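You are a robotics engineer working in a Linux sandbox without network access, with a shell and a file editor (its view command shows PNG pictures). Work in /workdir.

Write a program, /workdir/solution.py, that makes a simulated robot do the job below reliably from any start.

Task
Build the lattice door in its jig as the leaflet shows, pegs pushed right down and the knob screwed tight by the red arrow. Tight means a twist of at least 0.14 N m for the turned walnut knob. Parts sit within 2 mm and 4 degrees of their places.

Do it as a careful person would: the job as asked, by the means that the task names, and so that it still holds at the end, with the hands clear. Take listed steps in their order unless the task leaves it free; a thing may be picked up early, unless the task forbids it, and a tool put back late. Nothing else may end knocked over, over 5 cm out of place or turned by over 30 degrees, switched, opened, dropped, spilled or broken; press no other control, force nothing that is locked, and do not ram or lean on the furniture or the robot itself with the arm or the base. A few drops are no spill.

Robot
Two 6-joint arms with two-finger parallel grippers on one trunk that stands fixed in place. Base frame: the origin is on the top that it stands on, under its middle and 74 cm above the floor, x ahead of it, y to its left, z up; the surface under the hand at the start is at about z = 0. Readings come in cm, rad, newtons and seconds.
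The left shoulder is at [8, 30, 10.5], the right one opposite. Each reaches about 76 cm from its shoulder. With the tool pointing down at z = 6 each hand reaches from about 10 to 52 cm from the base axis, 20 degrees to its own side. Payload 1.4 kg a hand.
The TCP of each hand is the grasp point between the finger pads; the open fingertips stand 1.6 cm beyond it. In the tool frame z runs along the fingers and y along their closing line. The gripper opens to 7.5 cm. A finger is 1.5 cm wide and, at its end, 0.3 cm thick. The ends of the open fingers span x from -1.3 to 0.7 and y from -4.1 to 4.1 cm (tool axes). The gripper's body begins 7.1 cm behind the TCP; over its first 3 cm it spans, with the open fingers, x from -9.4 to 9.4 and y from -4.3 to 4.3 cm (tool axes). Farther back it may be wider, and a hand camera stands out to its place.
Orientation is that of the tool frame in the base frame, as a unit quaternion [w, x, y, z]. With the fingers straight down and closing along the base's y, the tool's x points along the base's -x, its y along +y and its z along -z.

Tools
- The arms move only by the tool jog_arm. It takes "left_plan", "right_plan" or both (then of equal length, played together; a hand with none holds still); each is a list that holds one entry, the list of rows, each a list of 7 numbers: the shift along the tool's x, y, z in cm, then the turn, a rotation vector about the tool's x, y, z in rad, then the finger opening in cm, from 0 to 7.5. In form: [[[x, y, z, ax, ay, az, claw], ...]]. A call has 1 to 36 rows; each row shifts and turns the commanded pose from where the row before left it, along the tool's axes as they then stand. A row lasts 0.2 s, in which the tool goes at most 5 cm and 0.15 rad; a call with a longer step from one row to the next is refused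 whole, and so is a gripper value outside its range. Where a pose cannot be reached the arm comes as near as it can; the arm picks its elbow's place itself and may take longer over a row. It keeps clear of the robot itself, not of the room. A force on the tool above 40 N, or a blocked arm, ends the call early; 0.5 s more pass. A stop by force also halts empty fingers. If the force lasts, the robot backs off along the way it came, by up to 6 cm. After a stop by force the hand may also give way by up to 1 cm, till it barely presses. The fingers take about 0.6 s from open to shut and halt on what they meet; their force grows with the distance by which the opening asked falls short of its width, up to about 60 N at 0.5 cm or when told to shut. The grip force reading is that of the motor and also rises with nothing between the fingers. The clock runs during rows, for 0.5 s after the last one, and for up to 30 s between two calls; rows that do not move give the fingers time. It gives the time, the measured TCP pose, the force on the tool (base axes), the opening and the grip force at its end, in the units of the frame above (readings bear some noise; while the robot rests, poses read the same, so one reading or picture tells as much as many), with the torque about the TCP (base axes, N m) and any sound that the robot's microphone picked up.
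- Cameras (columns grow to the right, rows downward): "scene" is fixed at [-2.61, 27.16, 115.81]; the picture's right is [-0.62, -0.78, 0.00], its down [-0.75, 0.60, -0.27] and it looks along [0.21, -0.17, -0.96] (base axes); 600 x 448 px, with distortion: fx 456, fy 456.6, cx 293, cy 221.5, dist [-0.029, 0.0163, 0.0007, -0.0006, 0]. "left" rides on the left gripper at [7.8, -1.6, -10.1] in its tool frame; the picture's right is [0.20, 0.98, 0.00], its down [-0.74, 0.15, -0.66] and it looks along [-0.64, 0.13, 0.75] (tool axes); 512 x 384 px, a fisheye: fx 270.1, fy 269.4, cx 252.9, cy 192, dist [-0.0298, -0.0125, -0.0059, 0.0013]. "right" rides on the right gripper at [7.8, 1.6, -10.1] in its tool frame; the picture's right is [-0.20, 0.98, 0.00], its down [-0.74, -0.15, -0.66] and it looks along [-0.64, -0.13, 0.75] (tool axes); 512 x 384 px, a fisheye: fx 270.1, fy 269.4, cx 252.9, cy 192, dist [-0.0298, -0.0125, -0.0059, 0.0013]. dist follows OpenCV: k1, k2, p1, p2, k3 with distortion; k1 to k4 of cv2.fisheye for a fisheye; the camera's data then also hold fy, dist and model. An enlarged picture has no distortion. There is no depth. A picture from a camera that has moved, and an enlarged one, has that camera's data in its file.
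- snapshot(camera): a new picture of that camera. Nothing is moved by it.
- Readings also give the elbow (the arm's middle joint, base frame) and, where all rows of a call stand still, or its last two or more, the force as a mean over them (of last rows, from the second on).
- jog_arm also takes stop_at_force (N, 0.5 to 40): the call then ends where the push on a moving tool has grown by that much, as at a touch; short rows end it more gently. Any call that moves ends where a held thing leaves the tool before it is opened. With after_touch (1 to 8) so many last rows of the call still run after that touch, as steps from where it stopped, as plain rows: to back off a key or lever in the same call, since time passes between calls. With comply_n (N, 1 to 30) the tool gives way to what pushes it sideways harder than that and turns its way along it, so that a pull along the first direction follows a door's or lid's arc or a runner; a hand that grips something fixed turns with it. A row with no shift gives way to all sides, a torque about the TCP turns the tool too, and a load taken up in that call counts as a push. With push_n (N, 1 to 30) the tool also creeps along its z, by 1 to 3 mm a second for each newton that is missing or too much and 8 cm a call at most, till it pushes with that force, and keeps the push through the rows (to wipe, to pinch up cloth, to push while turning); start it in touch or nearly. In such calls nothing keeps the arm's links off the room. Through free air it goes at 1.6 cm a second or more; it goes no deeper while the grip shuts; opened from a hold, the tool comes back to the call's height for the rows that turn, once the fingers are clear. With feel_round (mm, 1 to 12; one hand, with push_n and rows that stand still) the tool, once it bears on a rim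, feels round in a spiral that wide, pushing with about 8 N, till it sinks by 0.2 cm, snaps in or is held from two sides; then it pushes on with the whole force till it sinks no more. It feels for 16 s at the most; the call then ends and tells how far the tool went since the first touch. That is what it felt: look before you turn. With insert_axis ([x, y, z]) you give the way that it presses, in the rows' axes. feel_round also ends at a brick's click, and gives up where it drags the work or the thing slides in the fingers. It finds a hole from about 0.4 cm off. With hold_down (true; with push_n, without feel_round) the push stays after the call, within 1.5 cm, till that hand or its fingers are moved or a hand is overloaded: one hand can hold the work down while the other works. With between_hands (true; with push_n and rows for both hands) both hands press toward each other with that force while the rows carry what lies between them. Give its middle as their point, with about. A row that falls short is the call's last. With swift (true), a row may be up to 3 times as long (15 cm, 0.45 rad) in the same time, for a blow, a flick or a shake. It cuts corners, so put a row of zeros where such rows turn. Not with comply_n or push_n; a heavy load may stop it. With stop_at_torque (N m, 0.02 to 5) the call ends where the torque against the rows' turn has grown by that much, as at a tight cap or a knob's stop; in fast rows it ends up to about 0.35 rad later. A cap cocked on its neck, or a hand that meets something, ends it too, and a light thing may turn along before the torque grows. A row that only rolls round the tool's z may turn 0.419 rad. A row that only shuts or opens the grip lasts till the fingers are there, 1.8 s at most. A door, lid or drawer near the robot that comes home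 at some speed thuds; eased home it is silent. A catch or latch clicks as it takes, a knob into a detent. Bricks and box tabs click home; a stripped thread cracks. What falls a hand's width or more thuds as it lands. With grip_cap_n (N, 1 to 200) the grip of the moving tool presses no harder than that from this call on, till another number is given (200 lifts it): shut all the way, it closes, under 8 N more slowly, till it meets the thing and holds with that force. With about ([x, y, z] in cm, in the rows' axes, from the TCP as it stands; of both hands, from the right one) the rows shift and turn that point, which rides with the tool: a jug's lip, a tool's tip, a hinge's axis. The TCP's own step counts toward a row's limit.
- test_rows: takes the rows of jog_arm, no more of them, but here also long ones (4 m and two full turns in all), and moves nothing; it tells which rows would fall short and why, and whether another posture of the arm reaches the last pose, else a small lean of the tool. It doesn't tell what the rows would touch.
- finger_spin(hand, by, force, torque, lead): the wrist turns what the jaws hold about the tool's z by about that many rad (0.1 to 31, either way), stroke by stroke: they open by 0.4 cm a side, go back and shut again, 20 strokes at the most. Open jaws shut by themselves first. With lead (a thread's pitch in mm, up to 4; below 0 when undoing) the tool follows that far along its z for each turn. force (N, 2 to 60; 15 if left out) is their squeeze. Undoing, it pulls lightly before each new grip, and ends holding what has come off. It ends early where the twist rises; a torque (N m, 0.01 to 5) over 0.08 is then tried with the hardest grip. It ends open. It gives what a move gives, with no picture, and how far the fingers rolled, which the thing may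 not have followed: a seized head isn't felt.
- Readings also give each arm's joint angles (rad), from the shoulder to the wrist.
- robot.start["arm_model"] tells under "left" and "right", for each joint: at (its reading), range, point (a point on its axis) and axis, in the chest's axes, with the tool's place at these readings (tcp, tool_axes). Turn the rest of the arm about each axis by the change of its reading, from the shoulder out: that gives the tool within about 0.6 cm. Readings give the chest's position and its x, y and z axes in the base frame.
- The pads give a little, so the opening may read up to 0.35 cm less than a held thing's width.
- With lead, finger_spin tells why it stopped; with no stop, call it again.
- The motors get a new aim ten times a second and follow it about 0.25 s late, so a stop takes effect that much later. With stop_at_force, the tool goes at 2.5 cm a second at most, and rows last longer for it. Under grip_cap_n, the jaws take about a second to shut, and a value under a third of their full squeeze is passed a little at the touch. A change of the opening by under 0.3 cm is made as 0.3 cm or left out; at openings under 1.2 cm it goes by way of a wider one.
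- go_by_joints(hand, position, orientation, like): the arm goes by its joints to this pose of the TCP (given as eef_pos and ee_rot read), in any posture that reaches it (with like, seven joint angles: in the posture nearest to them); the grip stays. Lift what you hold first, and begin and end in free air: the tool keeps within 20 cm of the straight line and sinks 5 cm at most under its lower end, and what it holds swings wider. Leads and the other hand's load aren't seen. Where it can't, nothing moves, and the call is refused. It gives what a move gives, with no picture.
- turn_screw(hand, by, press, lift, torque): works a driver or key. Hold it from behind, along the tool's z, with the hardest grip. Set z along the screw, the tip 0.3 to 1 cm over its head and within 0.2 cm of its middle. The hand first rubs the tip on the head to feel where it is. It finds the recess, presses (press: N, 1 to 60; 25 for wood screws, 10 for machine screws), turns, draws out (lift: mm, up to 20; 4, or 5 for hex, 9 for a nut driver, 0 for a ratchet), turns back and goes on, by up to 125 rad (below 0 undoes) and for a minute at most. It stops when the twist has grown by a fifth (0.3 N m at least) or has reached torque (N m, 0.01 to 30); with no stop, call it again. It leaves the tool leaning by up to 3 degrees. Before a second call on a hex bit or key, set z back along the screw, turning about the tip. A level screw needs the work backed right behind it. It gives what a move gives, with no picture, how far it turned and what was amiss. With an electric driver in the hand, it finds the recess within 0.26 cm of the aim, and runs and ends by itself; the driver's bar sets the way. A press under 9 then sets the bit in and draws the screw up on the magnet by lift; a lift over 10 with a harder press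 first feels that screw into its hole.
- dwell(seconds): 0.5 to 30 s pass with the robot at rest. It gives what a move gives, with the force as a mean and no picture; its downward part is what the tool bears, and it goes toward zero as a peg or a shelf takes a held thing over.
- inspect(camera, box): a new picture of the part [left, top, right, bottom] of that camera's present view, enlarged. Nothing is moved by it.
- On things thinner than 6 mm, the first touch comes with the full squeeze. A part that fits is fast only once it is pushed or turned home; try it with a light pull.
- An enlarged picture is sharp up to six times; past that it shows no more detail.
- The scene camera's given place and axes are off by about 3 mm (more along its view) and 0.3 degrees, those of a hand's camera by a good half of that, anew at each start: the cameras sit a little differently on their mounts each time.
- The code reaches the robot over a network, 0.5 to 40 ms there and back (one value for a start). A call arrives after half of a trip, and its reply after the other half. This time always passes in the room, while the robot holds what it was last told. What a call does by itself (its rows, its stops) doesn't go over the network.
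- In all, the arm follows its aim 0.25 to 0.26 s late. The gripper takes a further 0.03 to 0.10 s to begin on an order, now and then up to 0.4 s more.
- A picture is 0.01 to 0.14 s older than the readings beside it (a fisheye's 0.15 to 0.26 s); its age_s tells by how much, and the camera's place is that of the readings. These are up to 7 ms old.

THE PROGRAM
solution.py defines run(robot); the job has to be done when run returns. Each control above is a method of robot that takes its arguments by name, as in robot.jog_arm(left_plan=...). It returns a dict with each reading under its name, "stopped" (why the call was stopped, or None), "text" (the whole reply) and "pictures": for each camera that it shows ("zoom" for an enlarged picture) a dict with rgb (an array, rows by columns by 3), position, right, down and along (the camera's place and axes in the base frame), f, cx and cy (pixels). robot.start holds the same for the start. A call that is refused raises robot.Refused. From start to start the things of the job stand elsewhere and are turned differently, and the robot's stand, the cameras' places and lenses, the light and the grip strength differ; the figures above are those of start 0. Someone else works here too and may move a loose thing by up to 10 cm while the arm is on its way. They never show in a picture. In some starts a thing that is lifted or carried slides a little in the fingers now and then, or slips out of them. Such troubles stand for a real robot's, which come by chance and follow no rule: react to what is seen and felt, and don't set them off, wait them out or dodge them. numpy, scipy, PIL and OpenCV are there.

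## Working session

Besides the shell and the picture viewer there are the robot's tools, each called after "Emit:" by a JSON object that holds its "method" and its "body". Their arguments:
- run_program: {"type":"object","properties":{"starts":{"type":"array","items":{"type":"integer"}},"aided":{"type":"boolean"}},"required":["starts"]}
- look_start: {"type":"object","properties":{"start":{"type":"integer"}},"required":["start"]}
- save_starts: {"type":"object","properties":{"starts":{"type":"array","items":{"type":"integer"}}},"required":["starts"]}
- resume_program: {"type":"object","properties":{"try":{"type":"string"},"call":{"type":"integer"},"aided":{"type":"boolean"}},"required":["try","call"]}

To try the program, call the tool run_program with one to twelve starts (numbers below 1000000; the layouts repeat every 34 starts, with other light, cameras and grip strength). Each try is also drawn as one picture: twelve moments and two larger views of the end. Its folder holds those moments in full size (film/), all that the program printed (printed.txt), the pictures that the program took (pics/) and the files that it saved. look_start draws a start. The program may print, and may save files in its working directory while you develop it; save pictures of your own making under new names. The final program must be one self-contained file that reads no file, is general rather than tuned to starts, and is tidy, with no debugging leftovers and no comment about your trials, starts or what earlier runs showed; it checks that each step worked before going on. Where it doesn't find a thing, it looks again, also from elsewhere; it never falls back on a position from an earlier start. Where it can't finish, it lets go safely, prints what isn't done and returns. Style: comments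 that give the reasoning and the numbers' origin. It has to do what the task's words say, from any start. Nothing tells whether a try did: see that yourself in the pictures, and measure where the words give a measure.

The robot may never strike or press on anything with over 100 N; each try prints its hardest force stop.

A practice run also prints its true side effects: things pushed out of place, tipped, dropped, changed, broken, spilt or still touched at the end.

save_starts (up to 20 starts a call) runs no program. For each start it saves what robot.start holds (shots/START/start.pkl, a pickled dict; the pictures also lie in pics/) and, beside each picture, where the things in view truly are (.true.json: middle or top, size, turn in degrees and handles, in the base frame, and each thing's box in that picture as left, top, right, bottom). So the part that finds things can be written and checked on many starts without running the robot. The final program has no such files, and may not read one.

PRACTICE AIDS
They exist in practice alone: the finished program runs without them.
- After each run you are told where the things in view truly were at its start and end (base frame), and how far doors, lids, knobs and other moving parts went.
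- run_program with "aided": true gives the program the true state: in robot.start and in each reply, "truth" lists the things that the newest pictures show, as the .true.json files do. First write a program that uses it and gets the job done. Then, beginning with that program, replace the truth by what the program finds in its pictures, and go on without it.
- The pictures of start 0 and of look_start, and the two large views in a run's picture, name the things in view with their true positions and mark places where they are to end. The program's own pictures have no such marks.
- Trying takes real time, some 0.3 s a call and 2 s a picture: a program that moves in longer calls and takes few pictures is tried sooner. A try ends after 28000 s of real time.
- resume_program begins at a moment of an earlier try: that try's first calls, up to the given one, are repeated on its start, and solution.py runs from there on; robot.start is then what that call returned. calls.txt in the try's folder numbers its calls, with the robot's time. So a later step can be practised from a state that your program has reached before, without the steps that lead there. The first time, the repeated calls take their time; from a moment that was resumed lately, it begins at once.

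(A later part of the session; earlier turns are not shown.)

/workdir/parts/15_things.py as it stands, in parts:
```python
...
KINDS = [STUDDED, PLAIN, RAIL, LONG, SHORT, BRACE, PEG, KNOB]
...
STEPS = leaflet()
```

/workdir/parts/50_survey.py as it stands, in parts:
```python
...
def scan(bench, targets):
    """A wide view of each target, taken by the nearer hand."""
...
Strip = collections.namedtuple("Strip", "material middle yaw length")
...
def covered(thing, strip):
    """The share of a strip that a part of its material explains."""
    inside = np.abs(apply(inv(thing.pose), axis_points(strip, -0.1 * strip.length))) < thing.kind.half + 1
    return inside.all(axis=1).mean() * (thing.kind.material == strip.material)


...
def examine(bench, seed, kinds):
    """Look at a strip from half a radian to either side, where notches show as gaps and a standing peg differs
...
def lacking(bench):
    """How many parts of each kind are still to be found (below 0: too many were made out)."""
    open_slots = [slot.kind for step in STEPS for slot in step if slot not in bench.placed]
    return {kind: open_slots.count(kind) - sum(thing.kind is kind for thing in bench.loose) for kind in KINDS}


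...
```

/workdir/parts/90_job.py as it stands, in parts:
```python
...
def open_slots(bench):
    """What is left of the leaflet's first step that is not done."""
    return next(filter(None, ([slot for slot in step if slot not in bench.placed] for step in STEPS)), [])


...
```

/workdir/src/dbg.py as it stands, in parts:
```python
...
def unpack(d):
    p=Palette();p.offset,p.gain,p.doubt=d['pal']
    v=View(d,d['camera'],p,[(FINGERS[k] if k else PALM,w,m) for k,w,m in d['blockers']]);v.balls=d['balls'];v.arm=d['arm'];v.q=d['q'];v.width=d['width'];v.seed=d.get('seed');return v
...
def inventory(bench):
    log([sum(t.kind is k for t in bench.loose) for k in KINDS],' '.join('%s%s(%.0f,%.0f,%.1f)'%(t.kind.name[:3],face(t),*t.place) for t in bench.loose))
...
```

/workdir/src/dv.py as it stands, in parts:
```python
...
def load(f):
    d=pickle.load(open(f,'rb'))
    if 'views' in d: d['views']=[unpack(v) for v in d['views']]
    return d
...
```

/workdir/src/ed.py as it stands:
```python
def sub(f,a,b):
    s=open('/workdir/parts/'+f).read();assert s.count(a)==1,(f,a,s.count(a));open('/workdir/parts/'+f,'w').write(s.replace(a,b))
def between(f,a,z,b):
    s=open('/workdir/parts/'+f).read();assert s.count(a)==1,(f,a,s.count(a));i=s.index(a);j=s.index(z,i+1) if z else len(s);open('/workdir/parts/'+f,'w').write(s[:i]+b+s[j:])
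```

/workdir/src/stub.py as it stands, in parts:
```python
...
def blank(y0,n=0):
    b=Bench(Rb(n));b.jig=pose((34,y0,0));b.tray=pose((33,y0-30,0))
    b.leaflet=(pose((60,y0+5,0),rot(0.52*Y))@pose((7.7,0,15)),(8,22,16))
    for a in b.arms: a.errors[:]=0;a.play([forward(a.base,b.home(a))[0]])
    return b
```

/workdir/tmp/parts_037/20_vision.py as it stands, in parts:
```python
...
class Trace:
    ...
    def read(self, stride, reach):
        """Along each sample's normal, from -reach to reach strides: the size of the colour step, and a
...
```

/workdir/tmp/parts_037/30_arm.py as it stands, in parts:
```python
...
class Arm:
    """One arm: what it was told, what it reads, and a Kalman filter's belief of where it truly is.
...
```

```bash
cd /workdir && cat parts/85_knob* parts/90_job* src/dbg.py
```

```text
# ------------------------------------------------------------------------------------------------ the knob

# The knob is turned by the wrist, stroke by stroke. The pads slip on it at about 0.01 N m for each newton of grip,
# so a gentle grip cannot harm a thread that binds, and a firm one gives twice the 0.14 N m that is asked.
GENTLE, FIRM = 10, 26
TIGHT = 0.22  # the twist that has to be felt beyond that of the free knob, well clear of the reading's noise
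STARTED = 0.6  # how far the knob has to go down once its thread meets the stud's; a turn is 0.1 cm


def sweep(bench, arm, knob, where, hold):
    """The angles, in steps of 0.1 rad, between which the hand can be turned clockwise about the knob's axis."""
    room = bench.room(arm, knob)

    def free(angle):
        q = arm.reach(where @ turned(angle * Z) @ inv(hold), 0.15)
        return q is not None and room.clearance(arm.spheres(q, 5, False)) > 0.2 and arm.allowed(q)

    return [max(itertools.takewhile(free, way * 0.1 * np.arange(40)), key=abs, default=0.0) for way in (1, -1)]


def turn_about(arm, where, hold, angles, down=0.0):
    """Turn the hand about the knob's axis from one angle to another, pressing down. Returns the twist then felt."""
    angles = np.linspace(*angles, 1 + math.ceil(abs(angles[1] - angles[0]) / 0.13))
    arm.glide([where @ turned(angle * Z) @ inv(hold) for angle in angles], [(hold[:3, 3], -down * Z)] * len(angles))
    return arm.reply[arm.name + "_ft_torque"][2]


def start_thread(bench, arm, where, watched):
    """Set the knob on its stud, where it sinks 0.2 cm below the stud's top, and give it a first turn. From then
    on it must not be lifted, as the door would come along."""
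    entry = LEADS[KNOB].entry
    for attempt in range(6):
        guide = Guide(arm, where, 1, 1)
        for height in (1.2, 0.4):
            guide.steer(height=entry + height)
            align(bench, arm, watched)
        guide.state.update(height=entry + 0.25)
        arm.settle(guide.tool(**guide.state), 0.04, 6)
        guide.tell("above")  #DBG
        pushes = (1 + 0.4 * attempt) * np.array([(1, 0), (0, 1), (-1, 0), (0, -1), (0, 0)])
        guide.go((3, dict(height=STARTED)), (2, dict(down=2.5)), *[(2, dict(forth=a, aside=b)) for a, b in pushes])
        align(bench, arm, watched)
        guide.tell("seen")  #DBG
        if guide.height() < (entry + STARTED) / 2 and np.linalg.norm(guide.offset()) < 0.2:
            break
        guide.go((2, dict(down=0)), (4, dict(height=entry + 1.2)))
    else:
        raise Trouble("the knob does not go on its stud")
    bench.park(bench.other(arm))
    knob, hold, arm.load, arm.hold = Thing(KNOB, shifted(where, STARTED * Z)), arm.hold, None, None
    bench.loose.append(knob)
    arm.play(grip_cap_n=GENTLE)
    turn_about(arm, knob.pose, hold, (0, sweep(bench, arm, knob, knob.pose, hold)[1]), 2.5)
    let_go(arm, SPARES[0])


def knob_height(bench, arm, where, height):
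    """Learn where the hand is, and measure how high the knob stands over its place, if it shows there."""
    where = shifted(where, height * Z)
    views = close_ups(bench, arm, KNOB, where) + [bench.view(arm)]
    before = arm.tool  #DBG
    arm.locate(views, door(bench), [(KNOB.shape, where, 0.2)])
    fit = match(views[:1], [(KNOB.shape, where)], where, [0.04, 0.04, 0.15, 0.003, 0.003, 1e-4], bench.bodies(-0.02))
    log("  knob %.2f %d" % (fit.score, fit.support), (fit.motion @ where - where)[:3, 3] + height * Z, "arm", (arm.tool - before)[:3, 3])  #DBG
    dump("knob", views[0], fit)  #DBG
    return height + (fit.motion @ where - where)[2, 3] if fit.sound else None


def screw_home(bench, slot, knob):
    """Run the knob down its stud with a gentle grip, and once it is seen to be down, turn it with a firm one till
    the twist has been felt three times. The twist swings as the pads slip, so it is read every 0.25 rad."""
    where, ways = slot_pose(bench, slot), ways_to_fit(bench, slot, knob)
    if not ways:
        raise Trouble("there is no room to turn the knob")
    _, arm, grip, *_ = ways[bench.setbacks // 2 % len(ways)]
    bench.park(bench.other(arm))
    hold = inv(stance(arm, bench.room(arm, knob, parked=True), KNOB, where, grip, SPARES[1])) @ where
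    first, last = sweep(bench, arm, knob, where, hold)
    log("  sweep", arm.name, first, last)  #DBG
    bench.travel(arm, shifted(where @ turned(first * Z) @ inv(hold), HOVER * Z), 5)
    bench.loose.remove(knob)
    bench.hints.append(knob.place)
    height, free, felt, firm = np.clip(knob.place[2] - where[2, 3], 0, STARTED), [], 0, FIRM
    for _ in range(round(90 / max(first - last, 1))):  # over twice the turns that it takes
        height = knob_height(bench, arm, where, height)
        if height is None:
            raise Trouble("the knob is not on its stud")
        here = shifted(where, max(height, 0) * Z)
        arm.steer(here @ turned(first * Z) @ inv(hold))
        arm.settle(here @ turned(first * Z) @ inv(hold), 0.06, 3)
        arm.play(opening=0, grip_cap_n=GENTLE if height > 0.1 else firm)
        if abs(arm.width - 2 * KNOB.half[0] + 0.1) > 0.3:
            raise Trouble("the fingers did not get the knob")
        if height > 0.1:
            free.append(turn_about(arm, here, hold, (first, last), 2))
            log("  free", free[-1], arm.width, arm.reply[arm.name + "_finger_force"])  #DBG
        else:
            angles = np.linspace(first, last, 1 + math.ceil((first - last) / 0.25))
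            twists = (turn_about(arm, here, hold, pair, 1) - np.median(free or 0.05) for pair in zip(angles, angles[1:]))
            twists = (log("  twist %.2f" % t, arm.reply[arm.name + "_finger_force"]) or t for t in twists)  #DBG
            felt += len(list(itertools.islice((twist for twist in twists if twist > TIGHT), 3 - felt)))
            firm += 6 * (height < 0.04)
        arm.play(opening=5)
        if felt == 3:
            arm.rise(HOVER)
            confirm(bench, arm, slot)
            return bench.hints.pop()
        turn_about(arm, here, hold, (last, first))
    raise Trouble("the knob does not come tight")


# ------------------------------------------------------------------------------------------------- the job

def on_jig(bench, thing):
    places = apply(inv(bench.jig) @ thing.pose, thing.kind.spheres[:, :3])
    return np.any(np.all(np.abs(places[:, :2]) < (STOP_X, STOP_Y), axis=1))


def choose(bench, slots):
    """The best carry toward one of these slots, with its part and its slot. What lies on the jig is in the way,
    so it goes first."""
    kind, first = slots[0].kind, bench.setbacks // 3 % len(slots)
    strays = [thing for thing in bench.loose if on_jig(bench, thing)]
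    for thing in (thing for thing in strays if thing.kind is not kind):
        carry = by_way_of_mat(bench, thing, thing.kind.rest_of(thing.pose), ways_to_take(bench, thing), any_way(bench, thing.kind), 4)
        if carry:
            return carry, thing, None
    things = [thing for thing in bench.loose if thing.kind is kind]
    for some in [[thing] for thing in things if thing in strays and len(things) > 1] + [things]:
        for effort, slot in itertools.product((1, 4), slots[first:] + slots[:first]):
            best = plan(bench, some, slot, effort)
            if best:
                return *best, slot
    bench.loose = [thing for thing in bench.loose if thing.kind.material != kind.material]
    survey(bench)
    raise Trouble(f"no {kind.name} was to be had")


def advance(bench, slots):
    """Bring a part one carry nearer to one of these slots, or screw the knob home if it stands on its stud."""
    for thing in bench.loose:
        if thing.kind is slots[0].kind is KNOB and gap(thing.pose, slot_pose(bench, slots[0]))[0] < 1.1 and thing.pose[2, 2] > 0.95:
            return screw_home(bench, slots[0], thing)
    (_, arm, grip, spare, target, relay), thing, slot = choose(bench, slots)
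    log("CARRY", thing.kind.name, arm.name, "cost %.1f" % _, face(thing), thing.place, None if target is None else target[:3, 3], "RELAY" * bool(relay), "spare", spare, "resort" * all(grip is not g for g in thing.kind.grips), "cant" * bool(grip.after))  #DBG
    take(bench, arm, thing, grip, spare)
    grip = grip.after or grip
    if relay:
        hand_over(bench, arm, grip, *relay)
        arm, grip = bench.other(arm), relay[1]
    if target is None:
        insert(bench, arm, slot, grip)
    else:
        set_down(bench, arm, grip, target)


def places_aside(bench, arm):
    """Grips and poses with which the held part can go down on the mat, as near to upright as its hold allows."""
    thing, room = Thing(arm.load, arm.tool @ arm.hold), bench.room(arm, parked=True)
    for rest in sorted(thing.kind.rests, key=thing.kind.turns_left):
        grip = Grip(0, inv(rest) @ pose(0.4 * Z) @ rest @ inv(arm.hold), arm.width)  # the tips may stick out below it
        for where in itertools.islice(free_places(bench, thing, rest, [arm], 2), 400 * suits(thing.kind, rest, grip)):
            if stance(arm, room, thing.kind, where, grip, SPARES[0]) is not None:
                yield grip, where


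def put_aside(bench, arm, tries):
    """Put the held part down, to be looked at and taken anew: on the mat, or if that fails, right where it is."""
    choices = list(itertools.islice(places_aside(bench, arm), 1 + 5 * tries)) if tries < 3 else []
    if choices:
        set_down(bench, arm, *choices[-1])
        bench.hints.append(bench.loose.pop().place)
    else:
        spheres = carried(arm.tool @ arm.hold, arm.load.spheres)
        drop = (spheres[:, 2] - spheres[:, 3] - bench.room(arm).heights(spheres[:, :3])).min()
        bench.hints.append(arm.tool[:3, 3])
        arm.move(shifted(arm.tool, -max(drop, 0) * Z), 0.5)
        let_go(arm, SPARES[1])


def clear_hands(bench, tries):
    """After trouble: draw both hands out, the empty one first, and put down what is held."""
    for arm in sorted(bench.arms, key=lambda arm: bool(arm.load)):
        arm.took(arm.robot.dwell(seconds=0.5))
        if arm.load and arm.width < 0.15:
            bench.hints.append(arm.tool[:3, 3])
            arm.load = arm.hold = None
        if not arm.load and arm.opening == 0:
            arm.play(opening=arm.width + SPARES[1], rest=2)
        if arm.tool[2, 3] < 8 or gap(arm.tool, bench.other(arm).tool)[0] < 6 and not arm.load:
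            arm.rise(HOVER + 1)
    for arm in bench.arms:
        if arm.load:
            put_aside(bench, arm, tries)


def persist(bench, action, *arguments, tries=4):
    """Do something, and after any trouble, clear the hands and do it anew."""
    failures = 0  # to clear the hands
    for attempt in range(tries):
        try:
            if attempt:
                failures += 1
                clear_hands(bench, failures - 1)
                failures = 0
            return action(bench, *arguments)
        except (Trouble, bench.robot.Refused) as trouble:
            log("TROUBLE", trouble)  #DBG
            bench.setbacks += 1
            if attempt == tries - 1:
                raise


def open_slots(bench):
    """What is left of the leaflet's first step that is not done."""
    return next(filter(None, ([slot for slot in step if slot not in bench.placed] for step in STEPS)), [])


def fit_one(bench):
    """Fill one more slot. A part may need a few carries, to be turned over or brought nearer."""
    for _ in range(10):
        VIEWS.clear()  #DBG
        while bench.hints:
            look_round(bench, bench.hints.pop())
        slots = open_slots(bench)
        if slots:
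            advance(bench, slots)
        if not slots or slots != open_slots(bench):
            return
    raise Trouble(f"the {slots[0].kind.name} does not get to its place")


def build(bench):
    """Work through the leaflet: 17 parts, and a few more rounds for any that come out again."""
    for _ in range(24):
        if not open_slots(bench):
            return
        if open_slots(bench) in STEPS: checkpoint(bench, open_slots(bench)[0].kind.name)  #DBG
        bench.setbacks = 0
        persist(bench, fit_one, tries=12)
    raise Trouble("parts come out again and again")


def withdraw(bench):
    clear_hands(bench, 0)
    for arm in bench.arms:
        bench.park(arm)


def run(robot):
    robot = Counted(robot)  #DBG
    bench = Bench(robot)
    try:
        first = persist(bench, find_jig, tries=2)
        for arm in (first, bench.other(first)):
            persist(bench, set_up, arm)
        while bench.surveys < 3 and max(lacking(bench).values()) > 0:
            persist(bench, survey)
        save("scan.pkl", views=[pack(v) for v in VIEWS], scan=bench.scan, jig=bench.jig, tray=bench.tray, leaflet=bench.leaflet)  #DBG
        build(bench)
        print("The door is built.")
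    except (Trouble, robot.Refused) as trouble:
        left = collections.Counter(slot.kind.name for step in STEPS for slot in step if slot not in bench.placed)
        print(f"Stopped, as {trouble}. Not fitted:", ", ".join(f"{count} x {name}" for name, count in left.items()))
    try:
        persist(bench, withdraw, tries=6)
    except (Trouble, robot.Refused) as trouble:
        print(f"The arms are not parked, as {trouble}.")
import pickle, time
from PIL import Image
np.set_printoptions(precision=3,suppress=True,linewidth=200)
def draw(view,traces=(),k=1,gain=1.3):
    im=cv2.resize(np.clip(view.rgb*float(gain),0,255).astype(np.uint8),None,fx=k,fy=k,interpolation=cv2.INTER_CUBIC)
    for t in traces:
        if t.view is not view: continue
        ag=getattr(t,'agreed',np.ones(len(t.pixels)))
        for p,a in zip(t.pixels,ag):
            cv2.circle(im,tuple(int(round(x)) for x in ((p+.5)*k-.5)*16),16,(0,255,0) if a>.3 else (255,255,0) if a>.1 else (255,0,0),-1,cv2.LINE_AA,4)
    return im
_n=[0]
def dump(tag,view,*fits):
    if tag in NODUMP: return
    _n[0]+=1
    Image.fromarray(draw(view,[t for f in fits if f for t in f.traces])).save('d%04d_%s.jpg'%(_n[0],tag),quality=88)
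def deg(six): return np.r_[six[:3],np.degrees(six[3:])]

VIEWS=[]
def keep_view(arm,view):
    view.arm=arm.name;view.number=len(VIEWS);view.q=arm.q;view.width=arm.width;VIEWS.append(view)
def pack(v):
    return dict(rgb=v.rgb,f=v.f,cx=v.centre[0],cy=v.centre[1],camera=v.camera,pal=(v.palette.offset,v.palette.gain,v.palette.doubt),balls=v.balls,
      blockers=[(1 if s is FINGERS[1] else -1 if s is FINGERS[-1] else 0,w,m) for s,w,m in v.blockers if s in (FINGERS[1],FINGERS[-1],PALM)],arm=v.arm,q=v.q,width=v.width,seed=tuple(getattr(v,'seed',())))
def unpack(d):
    p=Palette();p.offset,p.gain,p.doubt=d['pal']
    v=View(d,d['camera'],p,[(FINGERS[k] if k else PALM,w,m) for k,w,m in d['blockers']]);v.balls=d['balls'];v.arm=d['arm'];v.q=d['q'];v.width=d['width'];v.seed=d.get('seed');return v
def save(name,**k): pickle.dump(k,open(name,'wb'))
_log=[None]
def log(*a):
    if _log[0] is None: _log[0]=open('log.txt','w');_log.append(time.time())
    print('%4d'%(time.time()-_log[1]),*a,file=_log[0],flush=True)

class Counted:
    def __init__(s,robot,n=0,limit=2700): watchdog(limit);s.r=robot;s.n=n;s.start=robot.start;s.Refused=robot.Refused
    def __getattr__(s,k):
        f=getattr(s.r,k)
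        def g(**a):
            s.n+=1;return f(**a)
        return g
def _ids(robot):
    o={'robot':robot,'Bench':Bench,'Arm':Arm,'Thing':Thing,'Palette':Palette}
    for i,k in enumerate(KINDS): o['k%d'%i]=k
    for i,k in enumerate(s for st in STEPS for s in st): o['s%d'%i]=k
    return o
def checkpoint(bench,tag):
    robot=bench.arms[0].robot;ids={id(v):k for k,v in _ids(robot).items()}
    class P(pickle.Pickler):
        def persistent_id(s,o): return ids.get(id(o))
    for a in bench.arms: a.reply={k:v for k,v in a.reply.items() if k!='pictures'}
    with open('cp_%d.pkl'%robot.n,'wb') as f: P(f).dump(bench)
    log('CHECKPOINT',robot.n,tag)
def restore(robot,path):
    ids=_ids(robot)
    class U(pickle.Unpickler):
        def persistent_load(s,k): return ids[k]
    if robot is not None: robot.n=int(path.split('_')[-1][:-4])
    return U(open(path,'rb')).load()
def face(t):
    up=t.pose[2,:3];k=np.abs(up).argmax();return ('+' if up[k]>0 else '-')+'xyz'[k]
def inventory(bench):
    log([sum(t.kind is k for t in bench.loose) for k in KINDS],' '.join('%s%s(%.0f,%.0f,%.1f)'%(t.kind.name[:3],face(t),*t.place) for t in bench.loose))
NODUMP=('align','spot','mount','side')
import signal, threading, os, sys
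def watchdog(seconds):
    def boom(*a): raise SystemExit('watchdog')
    try: signal.signal(signal.SIGALRM,boom);signal.alarm(seconds)
    except ValueError: pass
    t=threading.Timer(seconds+20,lambda:os._exit(3));t.daemon=True;t.start()
```

```bash
cd /workdir && cat src/stub.py src/t25.py src/m1.py src/names.py; nproc; free -g; ls src
```

```text
import sys,pickle,time,json,glob
sys.path.insert(0,'/workdir')
import solution as S
from solution import *
S.log=lambda *a:None
class Rb:
    Refused=KeyError
    def test_rows(s,**k): return dict(text='every row is in reach')
    def __init__(s,n): s.start=pickle.load(open(f'/workdir/shots/{n}/start.pkl','rb'))
def play(self,aims=(),opening=None,rest=1,**k):
    if opening is not None: self.opening=opening
    self.width=self.opening if not self.load else self.width
    aims=list(aims)
    if aims: self.aim=aims[-1];self.note(self.aim)
Arm.play=play
def blank(y0,n=0):
    b=Bench(Rb(n));b.jig=pose((34,y0,0));b.tray=pose((33,y0-30,0))
    b.leaflet=(pose((60,y0+5,0),rot(0.52*Y))@pose((7.7,0,15)),(8,22,16))
    for a in b.arms: a.errors[:]=0;a.play([forward(a.base,b.home(a))[0]])
    return b
exec(open('/workdir/src/stub.py').read())
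S.log=lambda *a:None
NAME={'studded cherry stile':STUDDED,'plain cherry stile':PLAIN,'cherry door rail':RAIL,'long lattice bar':LONG,'short lattice bar':SHORT,'pointed walnut brace':BRACE,'walnut peg':PEG}
L=pickle.load(open('tmp/layouts.pkl','rb'))
def layout(s):
    b=blank(L[s]['y0']);b.jig=pose((34.1,L[s]['y0'],0));b.tray=b.jig@pose((-.6,-31.6,0));b.leaflet=(b.jig@pose((23,2,0),rot(0.52*Y))@pose((7.7,0,15)),(8,22,16))
    for a in b.arms: a.play([forward(a.base,b.home(a))[0]])
    g=Room(b.fixtures(False))
    for t in L[s]['things']:
        k=NAME[t['name']];c=np.array(t['centre'])-.4*Z*(k is STUDDED);yaw=math.radians(t['yaw']);q=round(t['tilt']/90)
        if k is PEG: w=pose(c,rot(yaw*Z)@rot(q*math.pi/2*Y))
        else: w=rest_on(g,c,yaw,k,turned(q*math.pi/2*X));w[2,3]=c[2]
        b.loose.append(Thing(k,w));b.loose[-1].t=t
    return b
def simulate(b,s):
    out=[]
    for step in STEPS:
        for slot in step:
            for n in range(4):
                th=[t for t in b.loose if t.kind is slot.kind];o=()
                if not th: break
                t0=time.time()
                for e in (1,4):
                    o=plan(b,th,slot,e)
                    if o: break
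                if not o:
                    out.append('\n    NONE %s %s'%(slot.kind.name,[(np.round(t.place,1).tolist(),round(math.degrees(heading(axis_frame(t.kind,t.pose)[:3,0]))),face(t),len(ways_to_take(b,t))) for t in th]));b.loose.remove(th[0]);break
                c,t=o
                out.append('%s%s%.1f%s%s%s'%(slot.kind.name[0],c.arm.name[0].upper(),c.cost,'' if c.target is None else 'H' if c.relay else '>','!'*(e>1),'n'*SPARES.index(c.spare)+('' if any(c.grip is g for g in t.kind.grips) else '[%s %.0f,%.0f]'%('cant' if c.grip.after else 'end',*t.place[:2])))+('(%ds)'%(time.time()-t0) if time.time()-t0>5 else ''))
                if c.target is None: b.loose.remove(t);break
                t.pose=c.target
            b.placed[slot]=Thing(slot.kind,b.jig@slot.pose)
    print(s,'y%d'%b.jig[1,3],' '.join(o for o in out if not re.fullmatch(r'.[LR][012]\.\d>?',o)),flush=True)
import re
if __name__=='__main__':
    for s in map(int,sys.argv[1:]): simulate(layout(s),s)
exec(open('/workdir/src/stub.py').read())
run=sys.argv[1];d=pickle.load(open('/workdir/runs/%s/scan.pkl'%run,'rb'))
V=[unpack(v) for v in d['views']];b=blank(d['jig'][1,3]);b.jig,b.tray,b.leaflet=d['jig'],d['tray'],d['leaflet']
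scanv=[V[k] for k in d['scan']]
print(len(V),d['scan'][0],d['scan'][-1])
# first survey: first run of wide views without seed after calibration
first=[i for i,v in enumerate(V) if v.seed][0]
k=first
while k>0 and not V[k-1].seed and first-k<18: k-=1
scanv=V[k:first];print(k,first)
c=bench_map(b,0.1,b.tray[:3,3],20);c.points[:,2]+=Room(b.fixtures(combs=False)).heights(c.points)
rgb,_=c.blend(scanv,lambda v,rgb,_:rgb);sh,_=c.blend(scanv,lambda v,rgb,_:v.palette.shares(rgb)[:,[CHERRY,MAPLE,WALNUT]])
Image.fromarray(np.hstack([np.clip(rgb*1.2,0,255)[::-1,::-1],sh[::-1,::-1]*255]).astype(np.uint8)).resize((1600,800)).save('/workdir/tmp/m.png')
for s in find_strips(b,scanv): print(s.material,s.middle,round(math.degrees(s.yaw)),round(s.length,1))
import ast,builtins,symtable,sys
src=open('/workdir/solution.py').read()
top=symtable.symtable(src,'s','exec')
glob={s.get_name() for s in top.get_symbols() if s.is_assigned() or s.is_imported() or s.is_namespace()}
used=set()
def walk(t):
    for s in t.get_symbols():
        if s.is_referenced(): used.add(s.get_name())
        if s.is_global() and s.is_referenced() and s.get_name() not in glob and not hasattr(builtins,s.get_name()): print('undefined',s.get_name(),'in',t.get_name())
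    for c in t.get_children(): walk(c)
walk(top)
print('unused globals',glob-used)
tree=ast.parse(src)
attrs={n.attr for n in ast.walk(tree) if isinstance(n,ast.Attribute) and isinstance(n.ctx,ast.Load)}
stored={n.attr for n in ast.walk(tree) if isinstance(n,ast.Attribute) and isinstance(n.ctx,ast.Store)}
meths={f.name for c in ast.walk(tree) if isinstance(c,ast.ClassDef) for f in c.body if isinstance(f,ast.FunctionDef)}
print('unused attrs',stored-attrs,'unused methods',meths-attrs)
for f in ast.walk(tree):
    if isinstance(f,ast.FunctionDef):
        st={n.id for n in ast.walk(f) if isinstance(n,ast.Name) and isinstance(n.ctx,ast.Store)}|{a.arg for a in f.args.args}
        ld={n.id for n in ast.walk(f) if isinstance(n,ast.Name) and isinstance(n.ctx,ast.Load)}
        if st-ld-{'_','self'}: print('unused in',f.name,st-ld)
print('lines',len(src.splitlines()),'long',sum(len(l)>120 for l in src.splitlines()),max(map(len,src.splitlines())))
2
               total        used        free      shared  buff/cache   available
Mem:               3           0           3           0           0           3
Swap:              0           0           0
c1.py
c10.py
c11.py
c12.py
c2.py
c3.py
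c4.py
c5.py
c6.py
c7.py
c8.py
c9.py
dbg.py
dv.py
e1.py
e10.py
e11.py
e12.py
e13.py
e14.py
e15.py
e2.py
e3.py
e4.py
e5.py
e6.py
e7.py
e8.py
e9.py
ed.py
kin0.py
l1.py
m1.py
names.py
plot.py
stub.py
t1.py
t10.py
t11.py
t12.py
t13.py
t14.py
t15.py
t16.py
t17.py
t18.py
t19.py
t2.py
t20.py
t21.py
t22.py
t23.py
t24.py
t25.py
t26.py
t27.py
t3.py
t4.py
t5.py
t6.py
t7.py
t8.py
t9.py
xlib.py
xv.py
```

```bash
cd /workdir && cat > src/e16.py <<'EOF'
exec(open('/workdir/src/ed.py').read())
sub('50_survey.py','''    open_slots = [slot.kind for step in STEPS for slot in step if slot not in bench.placed]
    return {kind: open_slots.count(kind)''','''    needed = [slot.kind for step in STEPS for slot in step if slot not in bench.placed]
    return {kind: needed.count(kind)''')
EOF
python3 src/e16.py && python3 build.py && cat > src/r1.py <<'EOF'
exec(open('/workdir/src/stub.py').read())
S.log=lambda *a:print(*a);S.dump=lambda *a:None
run=sys.argv[1];d=pickle.load(open('/workdir/runs/%s/scan.pkl'%run,'rb'))
V=[unpack(v) for v in d['views']];b=blank(d['jig'][1,3]);b.jig,b.tray,b.leaflet=d['jig'],d['tray'],d['leaflet']
groups=[]
for v in V:
    if v.seed:
        if groups and np.allclose(groups[-1][0].seed[1],v.seed[1]): groups[-1].append(v)
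        else: groups.append([v])
S.bearings=lambda *a:None
Arm.locate=lambda *a,**k:None
for g in groups:
    q=list(g)
    b.go_to_one=lambda *a:bool(q)
    b.view=lambda *a:q.pop(0)
    b.vantages=lambda *a:[]
    seed=Strip(*g[0].seed)
    if all(covered(t,seed)<1 for t in b.loose): examine(b,seed,KINDS)
    else: print('skip',seed.middle)
inventory(b)
EOF
timeout 500 python3 src/r1.py 037_start30 2>&1 | cut -c1-250 | tail -50
```

```text
id [ 23.53  -30.038   0.6  ] 2 [('brace', '+z', 1016, (599, 560, 0.4, 0.2)), ('brace', '+z', 1005, (555, 598, 0.4, 0.2))] []
id [ 17.237 -32.274   0.6  ] 2 [('brace', '+z', 1001, (491, 565, 0.3, 0.0)), ('brace', '+z', 998, (561, 489, 0.3, 0.0)), ('brace', '+y', 300, (344, 83, 0.7, 0.4)), ('brace', '+y', 153, (127, 87, 0.7, 0.2))] []
id [ 24.495 -21.463   1.5  ] 2 [('knob', '+z', 695, (359, 366, 0.3, 0.1)), ('knob', '+z', 691, (351, 372, 0.3, 0.1)), ('knob', '+z', 690, (349, 373, 0.3, 0.1)), ('knob', '+z', 679, (342, 370, 0.3, 0.1))] []
id [ 30.364 -21.931   1.5  ] 2 [('peg', '-x', 361, (205, 161, 0.1, 0.1)), ('peg', '-x', 354, (161, 196, 0.1, 0.1))] []
id [ 36.86  -21.827   2.52 ] 2 [('peg', '+z', 158, (58, 102, 0.2, 0.1)), ('peg', '+z', 157, (101, 57, 0.1, 0.1)), ('peg', '+z', 154, (100, 57, 0.1, 0.1)), ('peg', '+z', 148, (50, 101, 0.2, 0.1))] []
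id [ 35.511 -29.966   0.6  ] 2 [('peg', '+z', 239, (157, 90, 0.2, 0.1)), ('peg', '+z', 225, (118, 116, 0.2, 0.2)), ('peg', '+z', 224, (167, 65, 0.2, 0.2)), ('peg', '+z', 223, (118, 114, 0.2, 0.2))] []
id [ 50.427 -25.451   0.6  ] 2 [('peg', '+z', 261, (160, 102, 0.1, 0.3)), ('peg', '+z', 258, (159, 100, 0.1, 0.3)), ('peg', '+z', 242, (101, 160, 0.3, 0.3)), ('peg', '+z', 103, (23, 98, 0.5, 0.1))] []
id [ 57.815 -27.047   0.6  ] 2 [('short', '+z', 1446, (795, 690, 0.1, 0.7)), ('short', '-z', 1383, (734, 690, 0.1, 0.7)), ('short', '-z', 1200, (621, 647, 0.3, 0.0)), ('short', '+z', 1055, (648, 795, 0.7, 0.4))] []
   round short bar [1011  938  938 1011]
id [63.045 -8.98   0.6  ] 2 [('brace', '+z', 824, (563, 301, 0.2, 0.7)), ('brace', '+z', 558, (232, 568, 0.7, 0.4))] []
id [52.295 -2.585  0.6  ] 2 [('brace', '+z', 707, (527, 275, 0.4, 0.3)), ('brace', '+z', 639, (199, 524, 0.4, 0.3))] []
id [33.784 -0.792  1.5  ] 2 [('long ', '+z', 917, (337, 580, 0.0, 0.1)), ('long ', '+z', 911, (579, 332, 0.0, 0.1)), ('long ', '+z', 910, (331, 580, 0.1, 0.1)), ('long ', '+z', 909, (332, 578, 0.0, 0.1))] []
   round long bar [658 584 584 658]
id [34.247 -9.811  1.5  ] 2 [('short', '+z', 925, (543, 438, 0.3, 0.1)), ('short', '-z', 862, (529, 384, 0.3, 0.1)), ('short', '+z', 758, (452, 316, 0.1, 0.1)), ('short', '-z', 663, (396, 279, 0.2, 0.1))] []
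   round short bar [569 481 481 569]
id [ 12.572 -11.178   0.6  ] 2 [('short', '+z', 1684, (860, 845, 0.1, 0.1)), ('short', '+z', 1661, (843, 841, 0.1, 0.1)), ('short', '-z', 1521, (764, 782, 0.2, 0.1)), ('short', '-z', 1512, (771, 762, 0.1, 0.1))] []
   round short bar [1224 1065 1065 1224]
id [25.308  3.542  0.855] 2 [('short', '-z', 254, (172, 150, 0.6, 0.2))] []
   round short bar [355 299 299 355]
id [21.675 30.695  0.6  ] 2 [] []
id [32.864 42.217  0.6  ] 2 [('studd', '+z', 2083, (1007, 1089, 0.1, 0.1)), ('studd', '+z', 2074, (1087, 1000, 0.1, 0.1)), ('plain', '+z', 2048, (989, 1071, 0.1, 0.1)), ('plain', '+z', 2022, (1065, 969, 0.1, 0.1))] []
   round studded stile [1403  734  764 1215]
id [33.794 51.908  0.6  ] 2 [('plain', '+z', 2003, (1051, 1111, 0.3, 0.2)), ('plain', '+z', 1993, (1112, 1040, 0.3, 0.2)), ('studd', '+z', 1978, (1098, 1035, 0.3, 0.2)), ('studd', '+z', 1967, (1038, 1089, 0.3, 0.1))] []
   round plain stile [1431  774  806 1285]
id [20.609 70.265  0.6  ] 2 [('rail', '+z', 1864, (1104, 903, 0.3, 0.3)), ('rail', '+z', 1839, (1106, 874, 0.3, 0.3)), ('rail', '+z', 1838, (1105, 881, 0.3, 0.3)), ('rail', '+z', 1826, (862, 1110, 0.3, 0.3))] []
   round rail [1321  484  513 1180]
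id [50.345 21.682  0.6  ] 2 [('rail', '+z', 1929, (955, 1029, 0.2, 0.1)), ('rail', '+z', 1855, (1042, 863, 0.2, 0.1)), ('rail', '+z', 1801, (981, 873, 0.2, 0.1)), ('rail', '+z', 1793, (881, 966, 0.2, 0.1))] []
   round rail [1382  608  646 1237]
id [ 27.49  -23.405   1.062] 2 [] []
id [23.193 -8.986  1.251] 2 [] []
id [42.23  2.36  1.5 ] 2 [('short', '-z', 497, (309, 225, 0.3, 0.1)), ('short', '-z', 494, (221, 310, 0.3, 0.1)), ('long ', '+z', 491, (227, 304, 0.3, 0.1)), ('long ', '-z', 413, (255, 204, 0.4, 0.1))] [('short', 254)]
   round short bar [443 383 383 443]
id [47.099 15.043  1.215] 2 [] []
id [21.91  21.698  0.981] 2 [] []
id [ 23.479 -17.181   1.05 ] 2 [] []
id [23.134 -5.985  1.187] 2 [] []
skip [42.33   2.362  1.5  ]
id [22.004 20.698  1.286] 2 [] []
[1, 1, 2, 1, 4, 4, 4, 1] bra+z(23,-30,0.6) bra+z(17,-32,0.6) kno+z(24,-21,2.1) peg-x(30,-22,1.3) peg+z(37,-22,2.3) peg+z(35,-30,1.4) peg+z(50,-26,1.4) sho+z(58,-27,0.6) bra+z(63,-9,0.6) bra+z(52,-2,0.6) lon+z(34,-1,1.5) sho+z(34,-10,1.5) sho+z(13,-11
```

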